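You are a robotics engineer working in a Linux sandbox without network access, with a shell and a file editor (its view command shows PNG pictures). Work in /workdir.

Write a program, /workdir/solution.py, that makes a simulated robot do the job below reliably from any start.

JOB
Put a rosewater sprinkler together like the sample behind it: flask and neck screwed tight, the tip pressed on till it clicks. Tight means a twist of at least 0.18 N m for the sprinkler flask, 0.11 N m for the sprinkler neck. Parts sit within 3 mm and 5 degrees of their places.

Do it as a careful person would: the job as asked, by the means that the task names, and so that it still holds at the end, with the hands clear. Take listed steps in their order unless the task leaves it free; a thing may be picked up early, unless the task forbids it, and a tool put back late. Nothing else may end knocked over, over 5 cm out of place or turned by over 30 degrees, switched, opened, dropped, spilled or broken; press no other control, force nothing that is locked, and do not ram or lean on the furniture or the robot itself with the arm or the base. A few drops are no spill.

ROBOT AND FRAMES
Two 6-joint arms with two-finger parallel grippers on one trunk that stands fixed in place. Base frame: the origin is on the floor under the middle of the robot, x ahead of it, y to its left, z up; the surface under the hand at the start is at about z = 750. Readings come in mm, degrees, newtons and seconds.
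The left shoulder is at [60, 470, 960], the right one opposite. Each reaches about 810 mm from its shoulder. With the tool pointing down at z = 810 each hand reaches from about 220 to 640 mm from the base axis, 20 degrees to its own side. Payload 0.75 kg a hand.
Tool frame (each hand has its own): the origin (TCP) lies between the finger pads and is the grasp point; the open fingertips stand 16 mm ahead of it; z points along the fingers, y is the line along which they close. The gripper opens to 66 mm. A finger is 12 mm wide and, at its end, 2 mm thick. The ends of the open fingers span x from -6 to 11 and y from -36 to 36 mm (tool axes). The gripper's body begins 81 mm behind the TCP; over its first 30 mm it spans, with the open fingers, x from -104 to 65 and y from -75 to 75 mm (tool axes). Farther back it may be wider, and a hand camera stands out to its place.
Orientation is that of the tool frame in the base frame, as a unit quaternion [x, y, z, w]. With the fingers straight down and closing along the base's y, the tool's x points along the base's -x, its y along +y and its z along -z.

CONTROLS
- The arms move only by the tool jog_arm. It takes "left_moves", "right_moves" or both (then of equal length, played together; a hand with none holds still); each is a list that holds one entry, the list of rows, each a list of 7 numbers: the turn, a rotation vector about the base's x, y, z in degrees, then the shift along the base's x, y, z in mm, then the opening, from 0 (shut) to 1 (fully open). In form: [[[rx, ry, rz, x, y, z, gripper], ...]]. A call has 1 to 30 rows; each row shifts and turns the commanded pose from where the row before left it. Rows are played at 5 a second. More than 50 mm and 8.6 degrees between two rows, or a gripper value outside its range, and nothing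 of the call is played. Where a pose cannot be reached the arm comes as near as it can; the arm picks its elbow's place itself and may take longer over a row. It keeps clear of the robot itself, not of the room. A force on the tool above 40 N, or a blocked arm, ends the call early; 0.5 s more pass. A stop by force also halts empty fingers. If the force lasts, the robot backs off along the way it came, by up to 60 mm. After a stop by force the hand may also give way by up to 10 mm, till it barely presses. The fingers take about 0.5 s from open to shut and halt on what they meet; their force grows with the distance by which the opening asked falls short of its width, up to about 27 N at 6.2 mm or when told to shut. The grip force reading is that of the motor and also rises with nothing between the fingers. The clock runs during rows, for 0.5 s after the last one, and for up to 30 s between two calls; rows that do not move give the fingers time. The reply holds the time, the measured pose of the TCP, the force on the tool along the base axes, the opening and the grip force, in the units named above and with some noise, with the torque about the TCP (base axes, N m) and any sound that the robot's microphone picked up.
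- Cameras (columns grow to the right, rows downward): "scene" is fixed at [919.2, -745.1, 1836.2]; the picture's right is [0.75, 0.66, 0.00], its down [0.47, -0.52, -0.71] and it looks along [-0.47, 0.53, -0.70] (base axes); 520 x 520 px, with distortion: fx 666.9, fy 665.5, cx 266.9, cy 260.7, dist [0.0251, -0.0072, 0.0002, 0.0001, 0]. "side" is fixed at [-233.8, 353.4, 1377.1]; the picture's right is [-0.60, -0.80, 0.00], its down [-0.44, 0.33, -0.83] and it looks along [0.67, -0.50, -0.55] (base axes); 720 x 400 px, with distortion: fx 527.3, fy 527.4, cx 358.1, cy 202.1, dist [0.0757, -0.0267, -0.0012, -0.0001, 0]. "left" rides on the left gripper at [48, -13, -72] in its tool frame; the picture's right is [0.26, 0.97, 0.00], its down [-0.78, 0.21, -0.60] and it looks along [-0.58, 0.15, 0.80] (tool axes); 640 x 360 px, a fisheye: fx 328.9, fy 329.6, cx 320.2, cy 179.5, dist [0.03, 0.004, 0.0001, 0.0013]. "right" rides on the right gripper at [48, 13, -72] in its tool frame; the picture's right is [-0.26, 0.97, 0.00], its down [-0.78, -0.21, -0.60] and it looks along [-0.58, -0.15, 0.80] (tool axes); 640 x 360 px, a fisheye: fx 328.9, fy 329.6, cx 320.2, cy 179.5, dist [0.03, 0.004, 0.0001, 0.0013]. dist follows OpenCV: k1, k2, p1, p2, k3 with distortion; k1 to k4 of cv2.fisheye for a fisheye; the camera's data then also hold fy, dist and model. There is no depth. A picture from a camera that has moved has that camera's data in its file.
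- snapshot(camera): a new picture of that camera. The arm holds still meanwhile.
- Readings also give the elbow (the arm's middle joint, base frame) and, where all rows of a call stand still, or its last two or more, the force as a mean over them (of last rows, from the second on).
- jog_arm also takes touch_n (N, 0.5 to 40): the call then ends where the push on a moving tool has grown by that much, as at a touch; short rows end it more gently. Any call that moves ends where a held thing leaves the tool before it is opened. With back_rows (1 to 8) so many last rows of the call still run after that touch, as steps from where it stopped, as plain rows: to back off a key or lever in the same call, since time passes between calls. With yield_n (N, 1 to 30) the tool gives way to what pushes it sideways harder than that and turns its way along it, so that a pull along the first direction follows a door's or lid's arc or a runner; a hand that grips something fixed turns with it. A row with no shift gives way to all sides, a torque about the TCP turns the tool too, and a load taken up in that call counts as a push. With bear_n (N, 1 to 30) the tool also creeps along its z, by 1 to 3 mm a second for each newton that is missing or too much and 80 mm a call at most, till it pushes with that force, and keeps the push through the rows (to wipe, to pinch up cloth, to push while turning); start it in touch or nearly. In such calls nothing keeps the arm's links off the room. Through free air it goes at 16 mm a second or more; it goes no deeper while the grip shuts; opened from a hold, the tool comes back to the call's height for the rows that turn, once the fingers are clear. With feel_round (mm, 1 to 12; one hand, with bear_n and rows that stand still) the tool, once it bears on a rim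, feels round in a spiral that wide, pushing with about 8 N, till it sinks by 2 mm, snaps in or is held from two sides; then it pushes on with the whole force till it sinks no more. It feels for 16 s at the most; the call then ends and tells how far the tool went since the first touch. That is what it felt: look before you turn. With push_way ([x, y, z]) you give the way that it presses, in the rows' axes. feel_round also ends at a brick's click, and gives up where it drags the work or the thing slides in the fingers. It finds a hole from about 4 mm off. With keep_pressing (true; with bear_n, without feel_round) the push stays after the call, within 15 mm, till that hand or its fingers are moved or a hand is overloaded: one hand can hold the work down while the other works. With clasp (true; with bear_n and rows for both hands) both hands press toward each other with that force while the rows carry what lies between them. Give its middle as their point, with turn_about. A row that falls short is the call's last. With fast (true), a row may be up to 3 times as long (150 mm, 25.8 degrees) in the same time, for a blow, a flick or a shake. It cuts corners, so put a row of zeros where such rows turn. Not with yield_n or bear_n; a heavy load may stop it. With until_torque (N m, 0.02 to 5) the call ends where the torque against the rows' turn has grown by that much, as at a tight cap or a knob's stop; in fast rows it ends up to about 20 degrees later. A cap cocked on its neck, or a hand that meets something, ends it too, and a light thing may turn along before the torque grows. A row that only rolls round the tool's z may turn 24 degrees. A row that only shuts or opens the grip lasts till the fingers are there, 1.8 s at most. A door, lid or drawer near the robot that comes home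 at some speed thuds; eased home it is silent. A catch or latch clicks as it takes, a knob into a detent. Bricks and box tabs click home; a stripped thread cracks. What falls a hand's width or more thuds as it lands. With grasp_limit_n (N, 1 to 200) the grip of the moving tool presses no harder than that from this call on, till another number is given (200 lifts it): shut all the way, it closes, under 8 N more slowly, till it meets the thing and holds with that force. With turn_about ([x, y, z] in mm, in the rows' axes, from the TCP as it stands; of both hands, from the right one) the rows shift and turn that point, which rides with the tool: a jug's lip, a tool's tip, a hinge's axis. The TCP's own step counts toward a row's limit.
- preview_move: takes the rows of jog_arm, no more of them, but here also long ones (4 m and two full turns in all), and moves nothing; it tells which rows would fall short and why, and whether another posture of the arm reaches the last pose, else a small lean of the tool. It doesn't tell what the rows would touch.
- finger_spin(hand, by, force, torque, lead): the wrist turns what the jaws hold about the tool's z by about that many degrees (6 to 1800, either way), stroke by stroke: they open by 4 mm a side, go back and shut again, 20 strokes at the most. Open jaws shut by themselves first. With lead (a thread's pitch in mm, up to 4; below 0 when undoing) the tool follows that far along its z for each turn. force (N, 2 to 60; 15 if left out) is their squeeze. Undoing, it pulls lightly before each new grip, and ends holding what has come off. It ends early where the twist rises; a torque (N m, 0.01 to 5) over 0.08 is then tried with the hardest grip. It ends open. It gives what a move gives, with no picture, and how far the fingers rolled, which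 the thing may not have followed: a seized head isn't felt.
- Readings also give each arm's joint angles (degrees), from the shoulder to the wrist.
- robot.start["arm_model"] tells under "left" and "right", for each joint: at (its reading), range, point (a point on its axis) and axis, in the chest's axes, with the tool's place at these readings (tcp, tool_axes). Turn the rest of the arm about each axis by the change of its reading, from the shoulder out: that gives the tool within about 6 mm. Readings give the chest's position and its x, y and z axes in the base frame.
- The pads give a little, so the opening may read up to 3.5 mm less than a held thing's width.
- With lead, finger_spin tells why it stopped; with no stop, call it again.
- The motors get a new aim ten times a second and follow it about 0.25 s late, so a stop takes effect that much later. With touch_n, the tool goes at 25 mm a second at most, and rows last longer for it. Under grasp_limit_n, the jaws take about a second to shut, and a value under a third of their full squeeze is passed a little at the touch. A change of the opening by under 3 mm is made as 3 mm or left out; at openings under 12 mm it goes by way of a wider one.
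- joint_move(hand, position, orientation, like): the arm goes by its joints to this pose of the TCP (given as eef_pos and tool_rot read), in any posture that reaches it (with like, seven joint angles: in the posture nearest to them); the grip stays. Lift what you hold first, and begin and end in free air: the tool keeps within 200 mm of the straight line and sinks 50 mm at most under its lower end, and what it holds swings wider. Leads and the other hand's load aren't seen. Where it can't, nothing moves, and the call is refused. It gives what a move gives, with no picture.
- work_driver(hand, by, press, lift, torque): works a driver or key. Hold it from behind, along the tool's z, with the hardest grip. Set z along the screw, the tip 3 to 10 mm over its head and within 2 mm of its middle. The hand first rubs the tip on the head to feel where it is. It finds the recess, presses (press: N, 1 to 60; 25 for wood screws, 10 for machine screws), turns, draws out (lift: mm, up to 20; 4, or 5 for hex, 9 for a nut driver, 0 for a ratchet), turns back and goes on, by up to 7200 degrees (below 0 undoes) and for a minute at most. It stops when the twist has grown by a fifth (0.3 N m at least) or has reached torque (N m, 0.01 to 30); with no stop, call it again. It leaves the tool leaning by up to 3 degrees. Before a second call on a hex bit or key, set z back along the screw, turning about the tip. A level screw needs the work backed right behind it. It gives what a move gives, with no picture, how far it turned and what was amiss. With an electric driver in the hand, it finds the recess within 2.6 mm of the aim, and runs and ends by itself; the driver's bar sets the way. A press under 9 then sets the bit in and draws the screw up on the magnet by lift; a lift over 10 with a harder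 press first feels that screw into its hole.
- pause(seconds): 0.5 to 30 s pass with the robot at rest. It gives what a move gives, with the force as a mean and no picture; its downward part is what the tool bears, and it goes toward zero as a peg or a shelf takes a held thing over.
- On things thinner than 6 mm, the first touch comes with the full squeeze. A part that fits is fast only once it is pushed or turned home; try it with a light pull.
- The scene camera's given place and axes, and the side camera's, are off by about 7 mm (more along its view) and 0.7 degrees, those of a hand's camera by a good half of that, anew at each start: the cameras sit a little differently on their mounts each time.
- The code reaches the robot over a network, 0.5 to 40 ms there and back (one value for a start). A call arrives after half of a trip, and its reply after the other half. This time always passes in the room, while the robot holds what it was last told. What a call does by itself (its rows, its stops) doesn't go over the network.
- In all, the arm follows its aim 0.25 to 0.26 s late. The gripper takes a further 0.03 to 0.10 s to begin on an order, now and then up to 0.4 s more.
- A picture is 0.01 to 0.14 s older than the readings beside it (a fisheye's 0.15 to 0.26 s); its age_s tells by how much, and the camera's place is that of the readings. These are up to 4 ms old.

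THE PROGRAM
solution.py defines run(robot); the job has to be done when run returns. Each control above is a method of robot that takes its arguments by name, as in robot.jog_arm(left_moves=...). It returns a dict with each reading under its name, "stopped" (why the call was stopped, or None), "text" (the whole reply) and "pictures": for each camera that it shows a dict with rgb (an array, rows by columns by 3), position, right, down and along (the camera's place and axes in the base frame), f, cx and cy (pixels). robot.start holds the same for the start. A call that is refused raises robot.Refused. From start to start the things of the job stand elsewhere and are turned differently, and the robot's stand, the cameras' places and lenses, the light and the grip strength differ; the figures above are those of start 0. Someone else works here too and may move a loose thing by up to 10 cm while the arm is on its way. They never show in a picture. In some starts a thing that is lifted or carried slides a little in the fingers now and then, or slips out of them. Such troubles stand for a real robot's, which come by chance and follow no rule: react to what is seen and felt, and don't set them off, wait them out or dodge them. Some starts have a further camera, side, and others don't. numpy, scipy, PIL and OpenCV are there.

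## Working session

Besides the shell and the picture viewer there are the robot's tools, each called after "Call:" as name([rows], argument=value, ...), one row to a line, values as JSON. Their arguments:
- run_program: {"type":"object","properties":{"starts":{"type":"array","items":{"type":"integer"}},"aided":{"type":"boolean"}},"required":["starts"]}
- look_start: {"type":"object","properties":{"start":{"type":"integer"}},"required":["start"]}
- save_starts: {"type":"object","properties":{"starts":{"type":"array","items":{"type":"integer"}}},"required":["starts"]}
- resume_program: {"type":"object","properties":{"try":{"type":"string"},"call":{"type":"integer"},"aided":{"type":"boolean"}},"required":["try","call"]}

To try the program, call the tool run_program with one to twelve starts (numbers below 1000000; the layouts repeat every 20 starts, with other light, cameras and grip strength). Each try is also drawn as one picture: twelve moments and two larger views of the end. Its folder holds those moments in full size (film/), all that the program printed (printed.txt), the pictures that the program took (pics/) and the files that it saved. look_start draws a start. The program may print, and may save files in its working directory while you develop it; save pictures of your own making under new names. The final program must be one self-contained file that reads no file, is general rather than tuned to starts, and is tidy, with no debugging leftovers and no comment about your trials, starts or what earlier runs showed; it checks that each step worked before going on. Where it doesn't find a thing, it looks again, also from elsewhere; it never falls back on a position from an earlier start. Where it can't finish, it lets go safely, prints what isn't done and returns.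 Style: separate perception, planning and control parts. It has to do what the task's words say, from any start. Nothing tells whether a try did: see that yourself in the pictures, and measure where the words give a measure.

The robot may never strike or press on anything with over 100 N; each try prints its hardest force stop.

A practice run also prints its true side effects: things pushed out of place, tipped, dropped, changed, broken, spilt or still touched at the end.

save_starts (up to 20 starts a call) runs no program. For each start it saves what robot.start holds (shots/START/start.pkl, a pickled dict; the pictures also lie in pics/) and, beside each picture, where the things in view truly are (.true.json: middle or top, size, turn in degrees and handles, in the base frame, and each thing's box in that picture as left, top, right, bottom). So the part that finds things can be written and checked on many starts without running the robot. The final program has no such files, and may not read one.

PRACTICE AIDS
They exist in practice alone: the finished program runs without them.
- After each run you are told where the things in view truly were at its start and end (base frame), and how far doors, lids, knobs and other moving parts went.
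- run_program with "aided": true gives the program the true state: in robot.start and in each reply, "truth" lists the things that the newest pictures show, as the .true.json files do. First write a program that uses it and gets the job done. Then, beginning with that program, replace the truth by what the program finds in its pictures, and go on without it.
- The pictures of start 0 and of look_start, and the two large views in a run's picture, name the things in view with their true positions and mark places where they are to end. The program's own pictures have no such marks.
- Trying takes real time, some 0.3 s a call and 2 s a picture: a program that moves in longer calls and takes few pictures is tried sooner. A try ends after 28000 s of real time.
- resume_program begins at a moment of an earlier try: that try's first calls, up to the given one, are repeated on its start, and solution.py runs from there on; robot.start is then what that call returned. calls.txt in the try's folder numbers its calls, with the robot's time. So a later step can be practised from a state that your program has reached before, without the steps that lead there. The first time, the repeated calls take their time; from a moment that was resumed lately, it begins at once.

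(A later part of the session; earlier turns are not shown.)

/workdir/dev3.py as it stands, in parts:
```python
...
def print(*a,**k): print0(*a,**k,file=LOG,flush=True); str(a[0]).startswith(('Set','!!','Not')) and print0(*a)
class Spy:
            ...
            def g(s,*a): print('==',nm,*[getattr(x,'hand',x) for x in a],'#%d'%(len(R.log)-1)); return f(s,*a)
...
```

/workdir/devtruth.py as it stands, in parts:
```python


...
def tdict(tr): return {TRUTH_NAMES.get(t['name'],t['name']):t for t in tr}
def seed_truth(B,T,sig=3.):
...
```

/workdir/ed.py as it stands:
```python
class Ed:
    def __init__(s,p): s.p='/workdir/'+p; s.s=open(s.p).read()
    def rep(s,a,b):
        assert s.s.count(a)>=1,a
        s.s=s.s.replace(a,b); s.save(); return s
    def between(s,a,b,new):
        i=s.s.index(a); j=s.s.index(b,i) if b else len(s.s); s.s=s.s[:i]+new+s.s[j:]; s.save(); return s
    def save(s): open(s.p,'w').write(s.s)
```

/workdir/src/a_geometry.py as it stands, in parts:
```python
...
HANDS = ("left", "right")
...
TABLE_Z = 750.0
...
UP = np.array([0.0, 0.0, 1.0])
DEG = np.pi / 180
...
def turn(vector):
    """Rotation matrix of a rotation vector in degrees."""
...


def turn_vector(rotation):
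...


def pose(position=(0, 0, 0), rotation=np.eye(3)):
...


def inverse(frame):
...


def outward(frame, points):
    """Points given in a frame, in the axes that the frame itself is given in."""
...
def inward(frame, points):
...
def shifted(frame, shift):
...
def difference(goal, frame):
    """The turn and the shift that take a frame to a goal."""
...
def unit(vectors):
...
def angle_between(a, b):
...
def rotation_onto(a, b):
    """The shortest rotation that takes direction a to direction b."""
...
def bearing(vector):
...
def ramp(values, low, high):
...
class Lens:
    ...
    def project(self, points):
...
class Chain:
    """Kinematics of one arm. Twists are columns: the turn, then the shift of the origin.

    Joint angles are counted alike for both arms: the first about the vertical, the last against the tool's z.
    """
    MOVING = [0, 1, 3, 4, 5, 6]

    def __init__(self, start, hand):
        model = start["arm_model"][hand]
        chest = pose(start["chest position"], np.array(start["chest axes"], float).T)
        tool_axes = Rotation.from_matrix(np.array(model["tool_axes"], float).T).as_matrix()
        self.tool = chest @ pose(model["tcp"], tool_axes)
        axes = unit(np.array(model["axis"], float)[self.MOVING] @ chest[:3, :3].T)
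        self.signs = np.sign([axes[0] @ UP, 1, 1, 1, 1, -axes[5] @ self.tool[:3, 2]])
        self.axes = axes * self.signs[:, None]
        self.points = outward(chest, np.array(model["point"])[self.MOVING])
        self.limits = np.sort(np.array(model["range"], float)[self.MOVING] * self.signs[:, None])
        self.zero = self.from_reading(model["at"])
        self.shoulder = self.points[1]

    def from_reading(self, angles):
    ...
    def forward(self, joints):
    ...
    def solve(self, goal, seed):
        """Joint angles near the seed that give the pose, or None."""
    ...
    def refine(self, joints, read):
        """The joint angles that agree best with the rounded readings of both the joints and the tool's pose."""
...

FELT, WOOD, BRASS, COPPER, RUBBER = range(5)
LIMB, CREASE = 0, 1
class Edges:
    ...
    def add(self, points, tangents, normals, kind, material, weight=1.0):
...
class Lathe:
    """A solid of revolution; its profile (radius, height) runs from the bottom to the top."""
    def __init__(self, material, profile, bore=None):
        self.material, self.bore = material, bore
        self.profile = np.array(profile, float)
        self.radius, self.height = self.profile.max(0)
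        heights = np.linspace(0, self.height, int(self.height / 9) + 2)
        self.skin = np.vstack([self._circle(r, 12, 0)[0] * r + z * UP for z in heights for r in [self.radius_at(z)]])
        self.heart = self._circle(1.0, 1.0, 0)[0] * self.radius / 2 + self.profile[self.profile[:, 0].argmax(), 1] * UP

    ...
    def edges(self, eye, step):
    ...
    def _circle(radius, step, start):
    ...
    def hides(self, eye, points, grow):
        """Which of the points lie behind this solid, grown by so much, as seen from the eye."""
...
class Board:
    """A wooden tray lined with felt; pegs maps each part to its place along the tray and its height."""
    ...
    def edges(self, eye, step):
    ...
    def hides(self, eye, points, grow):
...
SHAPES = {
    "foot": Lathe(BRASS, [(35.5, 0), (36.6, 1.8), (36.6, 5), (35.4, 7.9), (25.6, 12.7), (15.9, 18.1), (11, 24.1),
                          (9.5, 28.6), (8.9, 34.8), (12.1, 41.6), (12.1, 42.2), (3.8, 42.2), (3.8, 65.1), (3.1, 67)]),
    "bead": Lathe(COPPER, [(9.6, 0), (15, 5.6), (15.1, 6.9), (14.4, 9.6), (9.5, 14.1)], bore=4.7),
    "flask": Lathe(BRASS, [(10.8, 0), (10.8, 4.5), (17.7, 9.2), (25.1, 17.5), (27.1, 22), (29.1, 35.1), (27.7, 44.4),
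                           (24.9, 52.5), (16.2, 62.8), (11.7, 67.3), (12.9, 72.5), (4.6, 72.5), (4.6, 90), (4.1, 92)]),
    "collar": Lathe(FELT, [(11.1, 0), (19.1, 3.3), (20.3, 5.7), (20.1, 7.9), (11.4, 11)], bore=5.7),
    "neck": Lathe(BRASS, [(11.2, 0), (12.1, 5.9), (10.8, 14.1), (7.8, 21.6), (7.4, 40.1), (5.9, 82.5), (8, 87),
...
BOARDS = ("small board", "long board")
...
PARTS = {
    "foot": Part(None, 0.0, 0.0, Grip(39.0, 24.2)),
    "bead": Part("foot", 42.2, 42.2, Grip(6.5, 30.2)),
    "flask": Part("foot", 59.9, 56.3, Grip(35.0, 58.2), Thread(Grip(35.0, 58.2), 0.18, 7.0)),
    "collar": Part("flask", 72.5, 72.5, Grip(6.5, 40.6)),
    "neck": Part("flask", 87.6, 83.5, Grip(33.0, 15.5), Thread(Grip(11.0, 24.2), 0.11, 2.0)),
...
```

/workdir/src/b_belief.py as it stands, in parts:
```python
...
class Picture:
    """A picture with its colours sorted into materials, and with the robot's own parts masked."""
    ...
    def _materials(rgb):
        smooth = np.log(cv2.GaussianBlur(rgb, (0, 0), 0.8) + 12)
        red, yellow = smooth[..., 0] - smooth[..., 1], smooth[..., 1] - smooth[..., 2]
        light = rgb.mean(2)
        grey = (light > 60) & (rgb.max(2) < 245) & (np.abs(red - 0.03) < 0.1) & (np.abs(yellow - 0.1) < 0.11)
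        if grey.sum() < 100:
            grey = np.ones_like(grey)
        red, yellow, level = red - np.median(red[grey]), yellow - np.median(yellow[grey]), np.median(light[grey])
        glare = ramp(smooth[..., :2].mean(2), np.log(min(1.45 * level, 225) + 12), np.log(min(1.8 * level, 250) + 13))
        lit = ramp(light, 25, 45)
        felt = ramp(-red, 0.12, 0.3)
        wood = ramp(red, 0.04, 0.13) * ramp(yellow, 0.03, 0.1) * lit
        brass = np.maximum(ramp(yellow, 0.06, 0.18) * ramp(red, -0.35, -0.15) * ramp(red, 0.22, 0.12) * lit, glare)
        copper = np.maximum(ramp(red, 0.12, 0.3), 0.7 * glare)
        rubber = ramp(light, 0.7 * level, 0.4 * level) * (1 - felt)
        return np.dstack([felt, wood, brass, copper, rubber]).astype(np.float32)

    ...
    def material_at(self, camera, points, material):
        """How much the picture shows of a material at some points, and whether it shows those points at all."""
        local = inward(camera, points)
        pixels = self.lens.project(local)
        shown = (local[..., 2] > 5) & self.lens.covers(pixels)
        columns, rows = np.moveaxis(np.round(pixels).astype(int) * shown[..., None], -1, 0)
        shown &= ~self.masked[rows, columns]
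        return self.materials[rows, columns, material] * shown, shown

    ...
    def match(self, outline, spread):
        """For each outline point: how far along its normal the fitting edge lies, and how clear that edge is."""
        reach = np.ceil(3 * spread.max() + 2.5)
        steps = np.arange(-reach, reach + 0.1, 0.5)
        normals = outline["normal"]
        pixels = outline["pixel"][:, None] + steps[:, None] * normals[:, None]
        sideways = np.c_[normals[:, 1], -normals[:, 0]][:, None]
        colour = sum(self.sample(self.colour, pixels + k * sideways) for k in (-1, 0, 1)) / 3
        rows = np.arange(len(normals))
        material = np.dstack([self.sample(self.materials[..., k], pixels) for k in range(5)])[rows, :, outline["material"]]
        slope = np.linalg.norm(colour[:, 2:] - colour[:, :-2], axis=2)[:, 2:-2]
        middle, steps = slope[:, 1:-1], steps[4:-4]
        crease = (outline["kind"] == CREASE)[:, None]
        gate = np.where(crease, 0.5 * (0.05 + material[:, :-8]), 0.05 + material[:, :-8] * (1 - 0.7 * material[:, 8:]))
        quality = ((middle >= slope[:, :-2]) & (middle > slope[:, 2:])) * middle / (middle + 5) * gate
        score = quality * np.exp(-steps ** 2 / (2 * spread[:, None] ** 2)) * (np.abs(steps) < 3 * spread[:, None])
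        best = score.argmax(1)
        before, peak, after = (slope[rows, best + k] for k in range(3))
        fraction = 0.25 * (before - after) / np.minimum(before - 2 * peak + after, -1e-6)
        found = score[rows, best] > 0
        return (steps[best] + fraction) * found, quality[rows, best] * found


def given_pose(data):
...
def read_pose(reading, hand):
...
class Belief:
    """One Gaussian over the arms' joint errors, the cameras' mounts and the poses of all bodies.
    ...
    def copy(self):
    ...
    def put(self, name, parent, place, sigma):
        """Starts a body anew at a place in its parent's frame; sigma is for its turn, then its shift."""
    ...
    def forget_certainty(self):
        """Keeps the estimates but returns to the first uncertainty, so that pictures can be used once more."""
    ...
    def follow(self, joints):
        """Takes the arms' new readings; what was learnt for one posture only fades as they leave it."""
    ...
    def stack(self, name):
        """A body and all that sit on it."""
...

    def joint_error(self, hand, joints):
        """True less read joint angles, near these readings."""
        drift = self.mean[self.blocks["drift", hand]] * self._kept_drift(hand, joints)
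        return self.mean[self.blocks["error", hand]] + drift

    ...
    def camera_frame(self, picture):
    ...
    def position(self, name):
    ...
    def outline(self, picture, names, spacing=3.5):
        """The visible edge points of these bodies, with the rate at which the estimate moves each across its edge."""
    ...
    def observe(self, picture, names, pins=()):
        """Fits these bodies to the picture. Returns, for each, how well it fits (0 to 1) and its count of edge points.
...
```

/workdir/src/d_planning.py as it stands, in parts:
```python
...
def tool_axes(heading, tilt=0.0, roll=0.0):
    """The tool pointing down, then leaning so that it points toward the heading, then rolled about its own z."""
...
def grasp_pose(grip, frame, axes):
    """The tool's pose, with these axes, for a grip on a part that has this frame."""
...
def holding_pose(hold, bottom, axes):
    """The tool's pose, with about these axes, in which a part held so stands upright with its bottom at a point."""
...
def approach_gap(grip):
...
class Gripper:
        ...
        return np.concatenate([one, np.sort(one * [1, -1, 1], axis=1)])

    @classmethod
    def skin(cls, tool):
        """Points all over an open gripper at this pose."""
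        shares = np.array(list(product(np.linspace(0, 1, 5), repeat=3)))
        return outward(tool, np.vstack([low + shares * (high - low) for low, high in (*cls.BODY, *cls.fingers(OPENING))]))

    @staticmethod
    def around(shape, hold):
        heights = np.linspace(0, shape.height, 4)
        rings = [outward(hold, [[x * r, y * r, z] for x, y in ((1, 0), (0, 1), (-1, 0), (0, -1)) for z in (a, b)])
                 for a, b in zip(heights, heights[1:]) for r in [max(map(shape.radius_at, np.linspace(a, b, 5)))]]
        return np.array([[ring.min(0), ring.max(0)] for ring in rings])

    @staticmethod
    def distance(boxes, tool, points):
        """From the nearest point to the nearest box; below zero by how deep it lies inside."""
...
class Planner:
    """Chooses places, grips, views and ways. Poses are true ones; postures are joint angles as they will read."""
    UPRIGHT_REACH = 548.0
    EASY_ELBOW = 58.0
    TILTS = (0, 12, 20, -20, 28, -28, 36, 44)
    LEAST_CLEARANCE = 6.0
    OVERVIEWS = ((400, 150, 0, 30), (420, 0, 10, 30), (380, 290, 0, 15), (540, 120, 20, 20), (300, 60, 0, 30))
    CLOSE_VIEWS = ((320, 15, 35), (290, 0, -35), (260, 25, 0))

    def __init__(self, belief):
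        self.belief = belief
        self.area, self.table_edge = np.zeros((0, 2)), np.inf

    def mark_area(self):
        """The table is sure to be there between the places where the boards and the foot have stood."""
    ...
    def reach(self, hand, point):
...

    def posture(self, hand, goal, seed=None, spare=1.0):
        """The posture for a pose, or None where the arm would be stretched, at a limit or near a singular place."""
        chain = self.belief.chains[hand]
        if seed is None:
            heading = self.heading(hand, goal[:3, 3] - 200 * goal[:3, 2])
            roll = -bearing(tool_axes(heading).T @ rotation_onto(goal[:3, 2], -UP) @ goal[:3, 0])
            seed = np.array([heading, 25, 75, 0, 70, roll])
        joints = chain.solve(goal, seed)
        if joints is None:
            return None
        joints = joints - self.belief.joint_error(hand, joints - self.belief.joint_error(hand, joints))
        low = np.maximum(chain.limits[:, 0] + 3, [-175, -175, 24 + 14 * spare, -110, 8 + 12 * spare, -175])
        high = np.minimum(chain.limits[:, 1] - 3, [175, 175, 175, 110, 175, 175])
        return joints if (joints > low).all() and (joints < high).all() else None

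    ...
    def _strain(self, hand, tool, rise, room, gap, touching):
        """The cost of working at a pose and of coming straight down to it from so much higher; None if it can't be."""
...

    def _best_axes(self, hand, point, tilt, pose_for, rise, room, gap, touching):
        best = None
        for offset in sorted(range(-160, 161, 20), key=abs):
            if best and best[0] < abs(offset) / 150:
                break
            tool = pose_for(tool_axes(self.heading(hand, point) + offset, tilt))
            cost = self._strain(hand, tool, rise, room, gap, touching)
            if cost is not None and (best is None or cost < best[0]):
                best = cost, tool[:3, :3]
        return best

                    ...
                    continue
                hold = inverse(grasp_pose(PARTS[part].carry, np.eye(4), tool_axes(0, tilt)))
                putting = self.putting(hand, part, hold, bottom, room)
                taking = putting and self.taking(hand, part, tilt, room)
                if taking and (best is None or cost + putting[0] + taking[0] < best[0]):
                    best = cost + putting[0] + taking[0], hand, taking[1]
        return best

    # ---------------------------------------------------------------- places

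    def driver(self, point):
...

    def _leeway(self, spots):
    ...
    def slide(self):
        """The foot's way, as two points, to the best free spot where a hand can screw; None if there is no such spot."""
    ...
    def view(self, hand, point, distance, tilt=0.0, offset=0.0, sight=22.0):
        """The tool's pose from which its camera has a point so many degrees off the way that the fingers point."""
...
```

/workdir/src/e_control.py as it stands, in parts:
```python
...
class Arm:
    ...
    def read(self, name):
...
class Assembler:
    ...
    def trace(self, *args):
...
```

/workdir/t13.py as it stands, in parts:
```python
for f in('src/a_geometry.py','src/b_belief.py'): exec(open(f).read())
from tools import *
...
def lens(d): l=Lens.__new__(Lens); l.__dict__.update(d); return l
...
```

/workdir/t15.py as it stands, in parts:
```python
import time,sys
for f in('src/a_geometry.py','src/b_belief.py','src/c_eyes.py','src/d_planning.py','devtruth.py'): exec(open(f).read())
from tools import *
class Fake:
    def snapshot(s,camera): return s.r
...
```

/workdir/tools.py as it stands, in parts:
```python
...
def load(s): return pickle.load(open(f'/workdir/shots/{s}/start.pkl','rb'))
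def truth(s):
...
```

View /workdir/v/a.png

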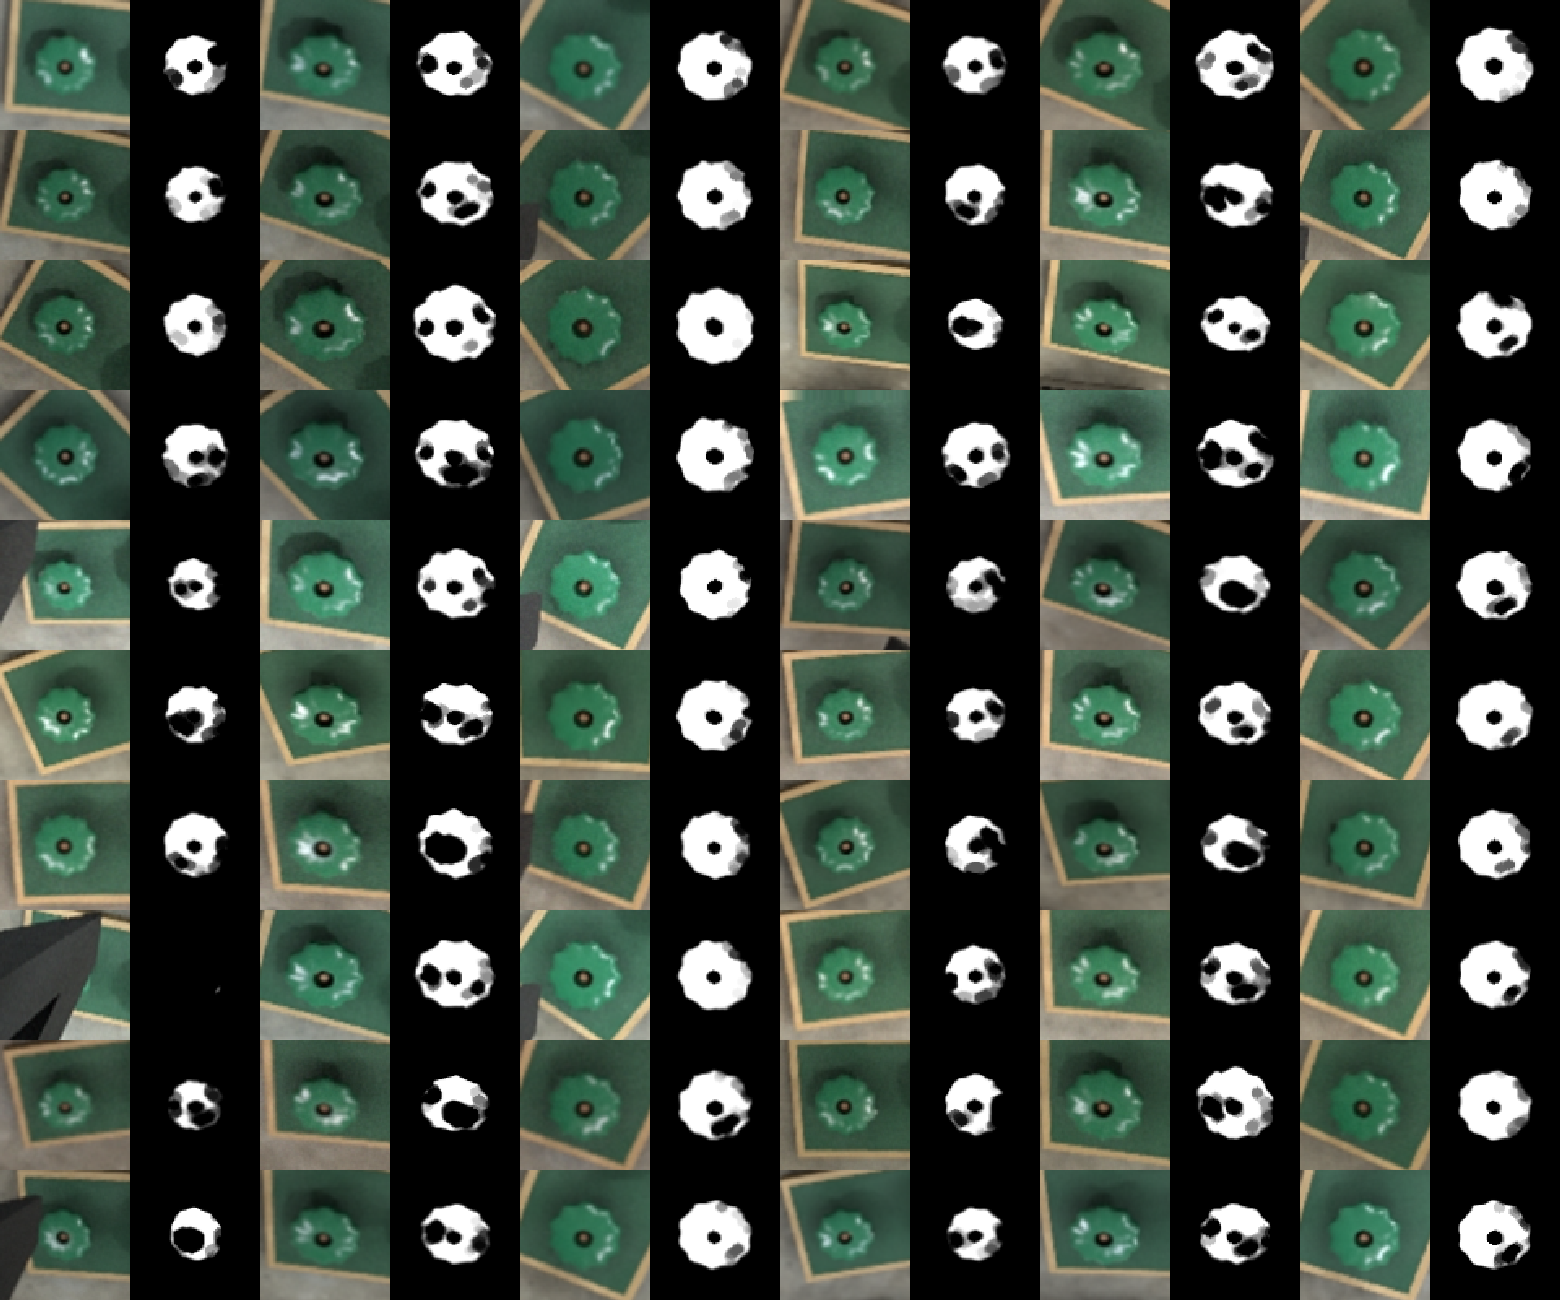

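```bash
cd /workdir && export OMP_NUM_THREADS=1 && cp -r src src_v1 && python - <<'EOF'
from ed import Ed
e=Ed('src/a_geometry.py')
e.rep("FELT, WOOD, BRASS, COPPER, RUBBER = range(5)","FELT, WOOD, BRASS, COPPER, ENAMEL, RUBBER = range(6)")
e.rep('"collar": Lathe(FELT,','"collar": Lathe(ENAMEL,')
e=Ed('src/b_belief.py')
e.rep('''        rubber = ramp(''','''        enamel = cv2.morphologyEx(ramp(-red, 0.48, 0.6), cv2.MORPH_CLOSE, cv2.getStructuringElement(cv2.MORPH_ELLIPSE, (7, 7)))
        rubber = ramp(''')
e.rep("np.dstack([felt, wood, brass, copper, rubber])","np.dstack([felt, wood, brass, copper, np.maximum(enamel, 0.35 * felt), rubber])")
e.rep("np.dstack([self.sample(self.materials[..., k], pixels) for k in range(5)])[rows, :, outline[\"material\"]]","np.array([self.sample(layer, pixels) for layer in self.materials])[outline[\"material\"], rows]")
e.rep("return np.dstack([felt, wood, brass, copper, np.maximum(enamel, 0.35 * felt), rubber]).astype(np.float32)","return np.float32([felt, wood, brass, copper, np.maximum(enamel, 0.35 * felt), rubber])")
e.rep("self.materials[rows, columns, material] * shown","self.materials[material, rows, columns] * shown")
e.rep('''    @staticmethod
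    def sample(image''','''    def without(self, camera, bodies):
        """The same picture with some solids of revolution, given as shapes and poses, masked as well."""
        twin, mask = copy(self), np.zeros(self.masked.shape, np.uint8)
        for shape, frame in bodies:
            rings = inward(camera, outward(frame, shape.rings))
            for pair in zip(rings, rings[1:]):
                if np.min(pair, axis=(0, 1))[2] > 5:
                    cv2.fillConvexPoly(mask, cv2.convexHull(np.int32(self.lens.project(np.vstack(pair)).round())), 1)
        twin.masked = self.masked | (cv2.dilate(mask, np.ones((5, 5))) > 0)
        return twin

    @staticmethod
    def sample(image''')
e.rep('''    def joint_error(self''','''    def ground(self, points):
        """The height of the table, or of a board's felt, under some points."""
        over = [(np.abs(inward(self.pose(name), points)[..., :2]) < SHAPES[name].half).all(-1) for name in BOARDS]
        return TABLE_Z + Board.felt_z * np.any(over, axis=0)

    def joint_error(self''')
e=Ed('src/a_geometry.py')
e.rep('''        self.heart = self._circle''','''        self.rings = np.array([self._circle(16.0, 2 * np.pi, 0)[0] * r + z * UP for r, z in self.profile])
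        self.heart = self._circle''')
EOF
cat > src/c_eyes.py <<'EOF'


# ======================================================================== perception: finding things

def resting(shape, axis):
    """The pose in which a part with its axis this way rests on level ground, its heart over the origin."""
    rotation = rotation_onto(UP, axis)
    heart = rotation @ shape.heart.mean(0)
    return pose([-heart[0], -heart[1], -(shape.rings @ rotation[2]).min()], rotation)


def directions(tilts, step):
    """Directions at these angles from the vertical, about so many degrees apart."""
    return [turn(UP * heading) @ turn([0, tilt, 0]) @ UP for tilt in tilts
            for heading in np.linspace(0, 360, int(360 * np.sin(tilt * DEG) / step) + 1, endpoint=False)]


def probes(shape, frame, eye, pixel_angle, slack=0.0):
    """Pairs of points just inside and just outside a shape's outline, or by some slack more."""
    local_eye = inward(frame, eye)
    pixel = pixel_angle * np.linalg.norm(local_eye)
    points, tangents, normals, kind, material, _ = shape.edges(local_eye, 5 * pixel + slack)
    keep = (kind == LIMB) & (material == shape.material) & ~shape.hides(local_eye, points, -0.25)
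    across = unit(np.cross(tangents, points - local_eye))
    across *= np.sign((across * normals).sum(1, keepdims=True))
    depths = (3.0 * pixel, 8.0) if isinstance(shape, Board) else (2.0 * pixel + slack,)
    return [outward(frame, np.vstack([(points + side * depth * across)[keep] for depth in depths])) for side in (-1, 1)]


def candidates(views, shape, stances, spots, count, slack=0.0):
    """The few poses, each a stance at a spot, at which an outline stands out best in some views (picture, camera's pose)."""
    hearts = spots[:, None] + outward(stances[0], shape.heart)
    filled, shown = np.array([picture.material_at(camera, hearts, shape.material) for picture, camera in views]).mean(3).swapaxes(0, 1)
    likely = filled.sum(0) > 0.4 * np.maximum(shown.sum(0), 1)
    spots, shown, found = spots[likely], shown[:, likely], []
    tiles = spots[:, :2] // 60
    for tile in np.unique(tiles, axis=0):
        inside = (tiles == tile).all(1)
        near, middle = spots[inside], spots[inside].mean(0)
        clearest = [views[index] for index in np.argsort(-shown[:, inside].mean(1))[:4]]
        for stance in stances:
            contrast = np.zeros(len(near))
            for picture, camera in clearest:
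                pair = probes(shape, shifted(stance, middle), camera[:3, 3], 1 / picture.lens.focal[0], slack)
                inner, outer = ((near - middle)[:, None] + points for points in pair)
                contrast += picture.contrast(camera, inner, outer, shape.material)[0].mean(1) / len(clearest)
            found.append((contrast.max(), shifted(stance, near[contrast.argmax()])))
    chosen = []
    for contrast, frame in sorted(found, key=lambda entry: -entry[0]):
        if contrast > 0.15 and len(chosen) < count and all(np.abs(difference(frame, other)).max() > 25 for other in chosen):
            chosen.append(frame)
    return chosen


def spots_between(low, high, step=3.0):
    xs, ys = np.meshgrid(np.arange(low[0], high[0], step), np.arange(low[1], high[1], step))
    return np.c_[xs.ravel(), ys.ravel(), np.full(xs.size, TABLE_Z)]


# How well a thing fits a picture at a pose, and the pins that lead a fit there.
Sighting = namedtuple("Sighting", "score frame pins")


class Eyes:
    """Keeps the belief up to date with the robot's readings and pictures."""
    ON_PEG = (0.3, 0.3, 0.01, 0.5, 0.5, 0.2)
    ASTRAY = (8.0, 8.0, 0.01, 3.0, 3.0, 3.0)
    WORK_AREA = ((200, -480), (800, 480))
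    FARTHEST_MOVE = 125.0
    MISFIT, GOOD_FIT, FEWEST_POINTS = 0.08, 0.16, 25
    PROMINENT = 0.33

    def __init__(self, robot):
        self.robot, self.belief = robot, Belief(robot.start)
        self.fits, self.missing, self.moved = {}, {*BOARDS, "foot", "sample"}, set()
        self.note(robot.start)

    def note(self, reply):
        self.reading = reply
        self.belief.follow({hand: chain.refine(chain.from_reading(reply[hand + "_joint angles"]), read_pose(reply, hand))
                            for hand, chain in self.belief.chains.items()})

    def picture(self, camera):
        belief = self.belief
        data = self.robot.snapshot(camera=camera)["pictures"][camera]
        joints = dict(belief.joints)
        if camera in HANDS:
            joints[camera] = belief.chains[camera].refine(joints[camera], given_pose(data) @ inverse(belief.mounts[camera]))
            belief.follow(joints)
        return Picture(camera, data, joints, {hand: self.reading[hand + "_finger_gap"] for hand in HANDS})

    def look(self, camera):
        """Takes a picture and fits all things to it. Those that are missing or not in their places are sought."""
        belief, picture = self.belief, self.picture(camera)
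        trial = belief.copy()
        self.fits = picture.fits = trial.observe(picture, list(belief.bodies))
        self.missing -= {name for name, (fit, count) in self.fits.items() if fit > self.GOOD_FIT and count > self.FEWEST_POINTS}
        wanted = [name for name in (*BOARDS, "foot", "sample") if name in self.missing or self._doubtful(name)]
        found = {name: self.seek(picture, name) for name in wanted}
        self.missing -= {name for name in wanted if found[name]}
        if wanted:
            gone = [part for name in wanted if not found[name] and self.misfits(name) for part in belief.stack(name)]
            self.fits.update(belief.observe(picture, [name for name in belief.bodies if name not in gone], sum(found.values(), [])))
        else:
            belief.mean, belief.covariance = trial.mean, trial.covariance
        return picture

    def misfits(self, name):
        """Whether the last picture should have shown a thing and did not."""
        fit, count = self.fits.get(name, (0.0, 0))
        return count >= self.FEWEST_POINTS and fit < self.MISFIT

    def absent(self, name, pictures):
        """Whether most of the pictures that should have shown a thing did not."""
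        fits = [fit for picture in pictures for fit, count in [picture.fits.get(name, (0.0, 0))] if count >= self.FEWEST_POINTS]
        return bool(fits) and np.median(fits) < self.GOOD_FIT

    def _doubtful(self, name):
        body = self.belief.bodies.get(name)
        return body is not None and body.parent is None and any(map(self.misfits, self.belief.stack(name)))

    def refit(self, pictures):
        """Uses pictures once more, now that everything in them is roughly known."""
        belief, joints = self.belief, dict(self.belief.joints)
        belief.forget_certainty()
        for picture in pictures:
            belief.follow(picture.joints)
            belief.observe(picture, list(belief.bodies))
        belief.follow(joints)

    def table_edge(self, inside):
        """How near to the robot the table reaches: the first line across it, seen from a place known to be on it."""
        picture = self.picture("scene")
        fits = self.belief.observe(picture, list(self.belief.bodies))
        if max(fits[name][0] for name in BOARDS) < self.GOOD_FIT:
            return inside
        xs = np.arange(inside, inside - 200, -2.0)
        points = np.array([[[x, y, TABLE_Z] for y in range(-380, 381, 10)] for x in xs])
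        colours = picture.sample(picture.colour, picture.lens.project(inward(self.belief.camera_frame(picture)[0], points)))
        change = np.linalg.norm(np.median(colours[6:] - colours[:-6], axis=1), axis=1)
        return xs[np.argmax(change > 2.2) + 3]

    # ---------------------------------------------------------------- things that stand on the table

    def _stand(self, belief, name, frame):
        """Starts a thing anew, roughly at a pose on the table; a new board comes with its parts."""
        new = name not in belief.bodies
        belief.put(name, None, frame, (0.02, 0.02, 10.0 if name in BOARDS else 0.01, 40.0, 40.0, 0.1))
        if new and name in BOARDS:
            for part, (along, height) in SHAPES[name].pegs.items():
                belief.put(part, name, pose([along, 0, height]), self.ON_PEG)

    def _sighting(self, picture, name, frame):
        """Fits a thing and all on it, starting from a pose; the part that stands out least gives the score."""
        trial = self.belief.copy()
        self._stand(trial, name, frame)
        fit, count = trial.observe(picture, trial.stack(name))[name]
        camera = trial.camera_frame(picture)[0]
        score = min(self._prominence(picture, trial, part) for part in trial.stack(name) if part != "collar")
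        if fit < self.GOOD_FIT or count < self.FEWEST_POINTS or not self._plausible(picture, trial, name):
            score = 0.0
        pins = [(name, point, picture.lens.project(inward(camera, outward(trial.pose(name), point))))
                for point in ([[60, 0, 10], [-60, 0, 10]] if name in BOARDS else [[0, 0, 10]])]
        return Sighting(score, frame, pins)

    @staticmethod
    def _prominence(picture, belief, name):
        """How clearly a body's material ends at its outline, from 0 to 1; 0 where too little of it is in view."""
        camera, shape = belief.camera_frame(picture)[0], SHAPES[name]
        inner, outer = probes(shape, belief.pose(name), camera[:3, 3], 1 / picture.lens.focal[0])
        contrast, shown = picture.contrast(camera, inner, outer, shape.material)
        return contrast.sum() / max(shown.sum(), 0.75 * len(shown))

    def _plausible(self, picture, belief, name):
        """A foot stands on the bare table, and the sample's is the one that has a bead on it from the start."""
        if name not in ("foot", "sample"):
            return True
        camera, frame = belief.camera_frame(picture)[0], belief.pose(name)
        outer = probes(SHAPES["foot"], frame, camera[:3, 3], 1 / picture.lens.focal[0])[1]
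        if picture.material_at(camera, outer[None], FELT)[0].mean() > 0.1 and name not in self.belief.bodies:
            return False
        return "bead" in belief.stack(name) or self._bears_bead(picture, belief, name) == (name == "sample")

    @staticmethod
    def _bears_bead(picture, belief, name):
        """Whether a foot has a bead on it, as the sample's has; None where the picture does not tell."""
        ring = outward(shifted(belief.pose(name), PARTS["bead"].home * UP), SHAPES["bead"].heart * [1.5, 1.5, 1])
        camera = belief.camera_frame(picture)[0]
        copper, shown = picture.material_at(camera, ring[None], COPPER)
        brass = picture.material_at(camera, ring[None], BRASS)[0]
        return bool((copper > brass + 0.1).mean() > 0.2) if shown.all() else None

    def seek(self, picture, name):
        """Searches a picture for a thing on the table and starts it anew where it is found. Returns its pins."""
        belief, known = self.belief, name in self.belief.bodies
        place = belief.position(name) if known else None
        spots = spots_between(*((place - self.FARTHEST_MOVE, place + self.FARTHEST_MOVE) if known else self.WORK_AREA))
        stances = [pose(rotation=turn(UP * angle)) for angle in range(0, 360, 10 if name in BOARDS else 360)]
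        frames = candidates([(picture, belief.camera_frame(picture)[0])], SHAPES[name], stances, spots, 4)
        best = max((self._sighting(picture, name, frame) for frame in frames), key=lambda sighting: sighting.score, default=None)
        if best is None or best.score < self.PROMINENT:
            return []
        if known:
            shift = np.linalg.norm(best.frame[:3, 3] - place)
            doubt = np.sqrt(np.trace(belief.doubt(name, picture.camera, place)))
            if doubt > 5 and shift < 3 * doubt:
                return best.pins
            if shift > 5:
                self.moved.add(name)
        self._stand(belief, name, best.frame)
        return best.pins

    # ---------------------------------------------------------------- parts that have gone astray

    def _unexplained(self, pictures):
        """Views, as pictures with their cameras' poses, in which all the known parts are masked."""
        trial, views = self.belief.copy(), []
        for picture in pictures:
            trial.follow(picture.joints)
            trial.observe(picture, list(trial.bodies))
            camera = trial.camera_frame(picture)[0]
            views.append((picture.without(camera, [(SHAPES[name], trial.pose(name)) for name in trial.bodies if name not in BOARDS]), camera))
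        return views

    def glimpse(self, part, pictures):
        """Rough poses, the likeliest first, at which a lost part may stand or lie: on the ground, or on the work."""
        belief, shape = self.belief, SHAPES[part]
        spots = spots_between(*self.WORK_AREA)
        spots[:, 2] = belief.ground(spots)
        base = PARTS[part].base
        if base in belief.stack("foot"):
            heights = np.arange(PARTS[part].loose, SHAPES[base].height + 3, 3.0)
            spots = np.vstack([spots, outward(belief.pose(base), heights[:, None] * UP)])
        stances = [resting(shape, axis) for axis in directions((0, 90), 1200 / max(shape.height, 30))]
        return candidates(self._unexplained(pictures), shape, stances, spots, 3, slack=2.0)

    def pin_down(self, part, rough, pictures):
        """Fits a lost part, near a rough pose but turned in any way, to some near pictures. Returns whether it is there."""
        belief, shape = self.belief, SHAPES[part]
        skin, step = outward(rough, shape.skin), max(2.5, shape.radius / 6)
        spots = np.array(list(product(*(np.arange(low - 12, high + 12, step) for low, high in zip(skin.min(0), skin.max(0))))))
        apart = 14 if part == "neck" else 22.5
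        stances = [pose(-rotation @ shape.heart.mean(0), rotation)
                   for axis in directions(np.arange(0, 91 if shape.bore else 170, apart), apart) for rotation in [rotation_onto(UP, axis)]]
        trials = [self._trial(part, frame, pictures) for frame in candidates(self._unexplained(pictures), shape, stances, spots, 6, slack=1.0)]
        score, frame = max(trials, key=lambda trial: trial[0], default=(0.0, None))
        if score > self.PROMINENT * self.GOOD_FIT:
            belief.put(part, None, frame, (3.0, 3.0, 0.01, 1.5, 1.5, 1.5))
        return part in belief.bodies

    def _trial(self, part, frame, pictures):
        """Fits a part to pictures, starting from a pose. Returns how well it fits, and the pose that it comes to."""
        for _ in range(2):
            trial, scores = self.belief.copy(), []
            trial.put(part, None, frame, self.ASTRAY)
            for picture in pictures:
                trial.follow(picture.joints)
                scores.append(trial.observe(picture, list(trial.bodies))[part][0] * self._prominence(picture, trial, part))
            frame = trial.pose(part)
        return np.mean(scores), frame
EOF
python - <<'EOF'
from ed import Ed
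e=Ed('src/d_planning.py')
e.between('''        if seed is None:
            heading =''','''        joints = joints - self.belief.joint_error''','''        joints = chain.solve(goal, self._guess(hand, goal) if seed is None else seed)
        if joints is None:
            return None
''')
e.rep('''    def posture(self''','''    def _guess(self, hand, goal):
        """A rough posture for a pose: the arm turned toward the wrist, and the wrist turned as the pose has it."""
        chain = self.belief.chains[hand]
        joints = np.array([self.heading(hand, goal[:3, 3] - 200 * goal[:3, 2]), 25, 75, 0, 0, 0.0])
        straight = chain.forward(joints)[:3, :3]
        first, bend, last = Rotation.from_matrix(straight.T @ goal[:3, :3]).as_euler("ZYZ", degrees=True)
        return joints + [0, 0, 0, first, bend, -last]

    def posture(self''')
EOF
cat > t16.py <<'EOF'
for f in('src/a_geometry.py','src/b_belief.py','src/c_eyes.py','src/d_planning.py','devtruth.py'): exec(open(f).read())
from tools import *
for s in (0,5,11):
  S=load(s); B=Belief(S)
  for h in HANDS:
    c=B.chains[h]; j=np.array([0,25,75,0,0,0.]); T0=c.forward(j); print(h,c.limits.T)
    for k in(3,4,5):
        d=j.copy(); d[k]+=10; print(k,turn_vector(T0[:3,:3].T@c.forward(d)[:3,:3]))
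EOF
python t16.py | head -24
```

```text
left [[-175. -104.    2. -175. -105. -175.]
 [ 175.   70.  178.  175.  126.  175.]]
3 [ -0.01   0.   -10.  ]
4 [-0.01 10.    0.  ]
5 [ -0.01  -0.   -10.  ]
right [[-175. -104.    2. -175. -105. -175.]
 [ 175.   70.  178.  175.  126.  175.]]
3 [ 0.01  0.   10.  ]
4 [ 0.01 10.   -0.  ]
5 [ -0.01  -0.   -10.  ]
left [[-175. -104.    2. -175. -105. -175.]
 [ 175.   70.  178.  175.  126.  175.]]
3 [ -0.01  -0.   -10.  ]
4 [-0.01 10.   -0.  ]
5 [ -0.01   0.   -10.  ]
right [[-175. -104.    2. -175. -105. -175.]
 [ 175.   70.  178.  175.  126.  175.]]
3 [ 0.01 -0.   10.  ]
4 [ 0.01 10.    0.  ]
5 [ -0.01  -0.   -10.  ]
left [[-175. -104.    2. -175. -105. -175.]
 [ 175.   70.  178.  175.  126.  175.]]
3 [ -0.01  -0.   -10.  ]
4 [-0.01 10.    0.  ]
```

```bash
cd /workdir && export OMP_NUM_THREADS=1 && python - <<'EOF'
from ed import Ed
e=Ed('src/a_geometry.py')
e.rep('''        self.signs = np.sign([axes[0] @ UP, 1, 1, 1, 1, -axes[5] @ self.tool[:3, 2]])
        self.axes = axes * self.signs[:, None]
        self.points = outward(chest, np.array(model["point"])[self.MOVING])
''','''        self.points = outward(chest, np.array(model["point"])[self.MOVING])
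        self.signs = np.sign([axes[0] @ UP, 1, 1, axes[3] @ (self.points[2] - self.points[4]), 1, -axes[5] @ self.tool[:3, 2]])
        self.axes = axes * self.signs[:, None]
''')
e.rep("the first about the vertical, the last against the tool's z.","the first about the vertical, the two rolls against the tool's z.")
e=Ed('src/d_planning.py')
e.rep("return joints + [0, 0, 0, first, bend, -last]","return joints + [0, 0, 0, -first, bend, -last]")
e.between('''    def _best_axes(''','''    # ---------------------------------------------------------------- places''','''    def _best_axes(self, hand, heading, tilt, pose_for, rise, room, gap, touching):
        best = None
        for offset in sorted(range(-160, 181, 20), key=abs):
            if best and best[0] < abs(offset) / 150:
                break
            tool = pose_for(tool_axes(heading + offset, tilt))
            cost = None if tool is None else self._strain(hand, tool, rise, room, gap, touching)
            if cost is not None and (best is None or cost < best[0]):
                best = cost, tool[:3, :3]
        return best

    def grasp(self, grip, part, axes):
        """The tool's pose for a grip on a part, raised as far as it takes to keep the fingertips off the ground."""
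        tool = grasp_pose(grip, self.belief.pose(part), axes)
        tips = outward(tool, list(product((-5, 9), np.outer((-0.5, 0.5), (grip.width, approach_gap(grip) + 6)).ravel(), (16.5,))))
        return shifted(tool, max(0.0, (self.belief.ground(tips) + 1 - tips[:, 2]).max()) * UP)

    def taking(self, hand, part, tilt, room):
        """Cost and axes of the best way for a hand to take a part with this tilt against the part's axis, or None."""
        frame, grip = self.belief.pose(part), PARTS[part].carry
        lean = rotation_onto(UP, frame[:3, 2])

        def pose_for(axes):
            tool = self.grasp(grip, part, lean @ axes)
            level = abs(tool[2, 1]) < 0.25 and angle_between(tool[:3, 2], -UP) < 46
            return tool if level and tool[2, 3] < grasp_pose(grip, frame, lean @ axes)[2, 3] + 6 else None
        heading = bearing(frame[:3, 2]) if angle_between(frame[:3, 2], UP) > 10 else self.heading(hand, frame[:3, 3])
        touching = (*self.belief.stack(part), self.belief.bodies[part].parent or part)
        return self._best_axes(hand, heading, tilt, pose_for, 30, room, approach_gap(grip), touching)

    def putting(self, hand, part, hold, bottom, room):
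        """Cost and axes of the best way to set a part, held so, down at a point, or None."""
        tilt = np.arctan2(-hold[0, 2], -hold[2, 2]) / DEG
        rise = 25 if part == "foot" else SHAPES[PARTS[part].base].height - PARTS[part].loose + 12
        return self._best_axes(hand, self.heading(hand, bottom), tilt, lambda axes: holding_pose(hold, bottom, axes), rise,
                               room, approach_gap(PARTS[part].carry), (part, *self.belief.stack("foot")))

    def grip(self, part, bottom, hands=HANDS):
        """The cost, hand and axes with which to take a part so that it can be put down at a point, or None."""
        room, best = self.room(), None
        lean = angle_between(self.belief.pose(part)[:3, 2], UP)
        for tilt, hand in product(self.TILTS, hands):
            cost = abs(tilt) / 20 + (0.7 if tilt and PARTS[part].thread else 0.0)
            farthest = max(self.reach(hand, bottom), self.reach(hand, self.belief.position(part)))
            if (best and best[0] < cost) or abs(abs(tilt) - lean) > 45 or farthest > 595 + 205 * np.sin(abs(tilt) * DEG):
                continue
            hold = inverse(grasp_pose(PARTS[part].carry, np.eye(4), tool_axes(0, tilt)))
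            taking = self.taking(hand, part, tilt, room)
            putting = taking and self.putting(hand, part, hold, bottom, room)
            if putting and (best is None or cost + putting[0] + taking[0] < best[0]):
                best = cost + putting[0] + taking[0], hand, taking[1]
        return best

''')
e.rep("TILTS = (0, 12, 20, -20, 28, -28, 36, 44)","TILTS = (0, 12, 20, -20, 28, -28, 36, -36, 44, -44, 52, -52, 62, -62, 75, -75, 90, -90)")
EOF
cat > t16.py <<'EOF'
import time,sys
for f in('src/a_geometry.py','src/b_belief.py','src/c_eyes.py','src/d_planning.py','devtruth.py'): exec(open(f).read())
from tools import *
rng=np.random.default_rng(0); n=ok=0
for s in range(20):
    S=load(s); T=tdict(list(truth(s).values())); B=Belief(S); seed_truth(B,T); P=Planner(B); P.mark_area(); P.table_edge=T['jug']['centre'][0]-140
    B.put('sample',None,pose([*T['sample']['centre'][:2],750]),[.1]*6); site=P.slide()[1]; out='%2d'%s
    for nm,p in PARTS.items():
        if nm in('flask','neck','tip'):
          home=B.position(nm)
          for k in range(2):
            while 1:
                a=rng.uniform(0,360); spot=home+[*rng.normal(0,45,2),0]; spot[2]=B.ground(spot); fr=shifted(resting(SHAPES[nm],turn(UP*a)[:,0]),spot)
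                sk=outward(fr,SHAPES[nm].skin); oth=np.vstack([v for k_,v in P.room().points.items() if k_!=nm])
                if np.ptp(B.ground(sk))==0 and np.linalg.norm(sk[:,None]-oth,axis=2).min()>8 and spot[0]>P.table_edge+30: break
            B.put(nm,None,fr,[.1]*6); t=time.time(); g=P.grip(nm,B.position(p.base)+p.loose*UP); n+=1; ok+=bool(g)
            h=min(HANDS,key=lambda h:P.reach(h,spot))
            out+=' | %s r%d a%4d '%(nm[:4],P.reach(h,spot),(a-P.heading(h,spot)+180)%360-180)+('%s%3d %.1f'%(g[1][0],np.arctan2(-g[2][:,0]@fr[:3,2],-g[2][:,2]@fr[:3,2])/DEG,g[0]) if g else '  NONE  ')
        B.put(nm,p.base,pose(site if nm=='foot' else p.home*UP),[.1]*6)
    print(out,'%.1fs'%(time.time()-t))
print(ok,n)
EOF
python t8.py 0 5 9 && python t16.py
```

```text
 0 edge 258 move   0+ 61 site 352,48 L513 R595 | foot l 0/ -40 0.3 | bead r12/-120 1.9 | flas l 0/ -40 0.3 | coll l 0/  20 0.2 | neck r20/ -40 2.9 | tip r20/   0 1.9 0.4 5.5s
 5 edge 258 move   0+ 80 site 340,-41 L583 R512 | foot r12/   0 0.6 | bead r12/-100 1.7 | flas l12/  20 1.8 | coll l12/   0 0.6 | neck r 0/  40 0.3 | tip r12/   0 0.6 0.4 1.7s
 9 edge 210 move   0+116 site 304,77 L462 R599 | foot l 0/ -20 0.2 | bead l20/ -20 1.7 | flas l 0/  20 0.5 | coll l 0/  40 0.3 | neck l36/   0 2.5 | tip l12/  20 1.1 0.4 4.7s
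 0 | flas r379 a -79 l 52 6.1 | flas r409 a -23 l 52 9.2 | neck r425 a  -6 r 62 9.9 | neck r433 a  34 r 62 9.0 | tip r508 a  98   NONE   | tip r523 a-131 r-75 9.2 1.2s
 1 | flas r291 a-131 l 52 10.0 | flas r307 a-170 l 90 14.3 | neck r492 a  88 r 62 6.8 | neck r405 a-112 r 62 9.1 | tip r422 a   9 r 75 7.6 | tip r482 a 143 r 62 6.8 1.1s
 2 | flas r502 a -53 l 62 10.0 | flas r381 a  43 l 52 9.3 | neck r557 a  -6 r 90 12.8 | neck r524 a  73 l-52 7.3 | tip r356 a -61 r 62 8.3 | tip r491 a -91   NONE   0.2s
 3 | flas r313 a -34 l 52 7.4 | flas r479 a -32 l 62 11.3 | neck r312 a 118 r 62 10.1 | neck r355 a 167 r-90 9.6 | tip r515 a 159   NONE   | tip r431 a-134 r-75 6.4 0.9s
 4 | flas r521 a 103 l-62 10.6 | flas r341 a  -8 l 52 6.8 | neck r382 a-172 r-90 10.7 | neck r294 a 141 r 62 10.7 | tip r387 a-103 r 62 6.2 | tip r384 a  95   NONE   0.2s
 5 | flas r447 a  60 l 52 9.5 | flas r401 a-121 l 52 6.7 | neck r430 a-141 r 62 10.5 | neck r419 a 153 r-75 8.4 | tip r558 a  29   NONE   | tip r503 a 130   NONE   0.2s
 6 | flas r387 a 148 l 52 11.5 | flas r459 a-112 l-75 10.1 | neck r478 a -93 r 62 9.7 | neck r559 a -62 r-90 11.9 | tip r555 a-154   NONE   | tip r602 a 157 l-62 8.8 0.8s
 7 | flas r377 a -51 l 52 10.1 | flas r260 a  77 l 52 9.3 | neck r363 a 165 r-90 11.3 | neck r327 a 103 r 62 9.3 | tip r547 a -68   NONE   | tip r430 a -43 r 90 9.8 0.3s
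 8 | flas r490 a-146 l-62 10.5 | flas r447 a-130 l 52 10.1 | neck r583 a  33   NONE   | neck r546 a-108 r 62 9.9 | tip r572 a  32   NONE   | tip r444 a 161 r 75 11.7 0.3s
 9 | flas r252 a-136 l 52 6.8 | flas r368 a   0 l 90 11.6 | neck r444 a-123 r 62 10.3 | neck r393 a  73 l-52 6.4 | tip r541 a -82   NONE   | tip r554 a 118 l-90 7.3 1.0s
10 | flas r431 a 156 l 75 12.2 | flas r480 a 106   NONE   | neck r311 a -78 r 62 9.9 | neck r430 a-103 r 62 9.7 | tip r447 a -95 r 52 6.3 | tip r447 a  63 r-90 7.4 0.4s
11 | flas r462 a -52 l 52 10.3 | flas r380 a -28 l 52 7.6 | neck r525 a  26 r 90 11.7 | neck r406 a -52 r 52 9.3 | tip r566 a 150   NONE   | tip r556 a  74 r 90 9.3 0.4s
12 | flas r358 a -10 l 62 6.0 | flas r443 a  72 l 52 9.3 | neck r500 a  33 r 90 11.1 | neck r484 a 150 r-75 10.7 | tip r518 a-115 r 62 6.5 | tip r542 a  46 r 90 9.0 0.8s
13 | flas r298 a 159 l 90 9.9 | flas r359 a -78 l 62 9.5 | neck r625 a  18   NONE   | neck r433 a -72 r 62 10.1 | tip r535 a-106   NONE   | tip r537 a-108 r-75 9.0 0.7s
14 | flas r412 a -81 l 52 6.1 | flas r439 a 140 l 52 10.5 | neck r471 a -80 r 62 9.0 | neck r461 a  -2 r 75 9.9 | tip r387 a  83 r-90 7.2 | tip r385 a  59 r 90 7.9 0.3s
15 | flas r334 a 140 l-75 9.0 | flas r406 a-179 l-75 11.3 | neck r566 a -82 r 75 12.3 | neck r585 a -32   NONE   | tip r497 a  44 l 75 7.6 | tip r535 a-140   NONE   0.2s
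16 | flas r354 a  -4 l 52 9.0 | flas r449 a  13 l 62 9.5 | neck r518 a -39 r 75 11.7 | neck r485 a  35   NONE   | tip r531 a-175 r-90 8.4 | tip r538 a -45 r 90 9.6 0.4s
17 | flas r390 a   3 l 52 5.8 | flas r473 a  34 l 90 14.5 | neck r377 a 173 r-90 11.7 | neck r455 a  29 r 75 10.6 | tip r633 a-125 r-62 11.6 | tip r605 a -97   NONE   0.2s
18 | flas r595 a-150 l 52 7.6 | flas r494 a -30 l 75 11.2 | neck r379 a  -6 r 62 10.0 | neck r325 a-161 r-90 10.0 | tip r343 a 143 r-75 6.6 | tip r458 a-154 r 52 8.1 0.4s
19 | flas r378 a  97 l 52 8.4 | flas r352 a  91 l 52 8.0 | neck r400 a  37 r-62 9.0 | neck r404 a 176 r-90 10.1 | tip r558 a -93 r 90 10.3 | tip r463 a-135 r-62 7.5 1.1s
101 120
```

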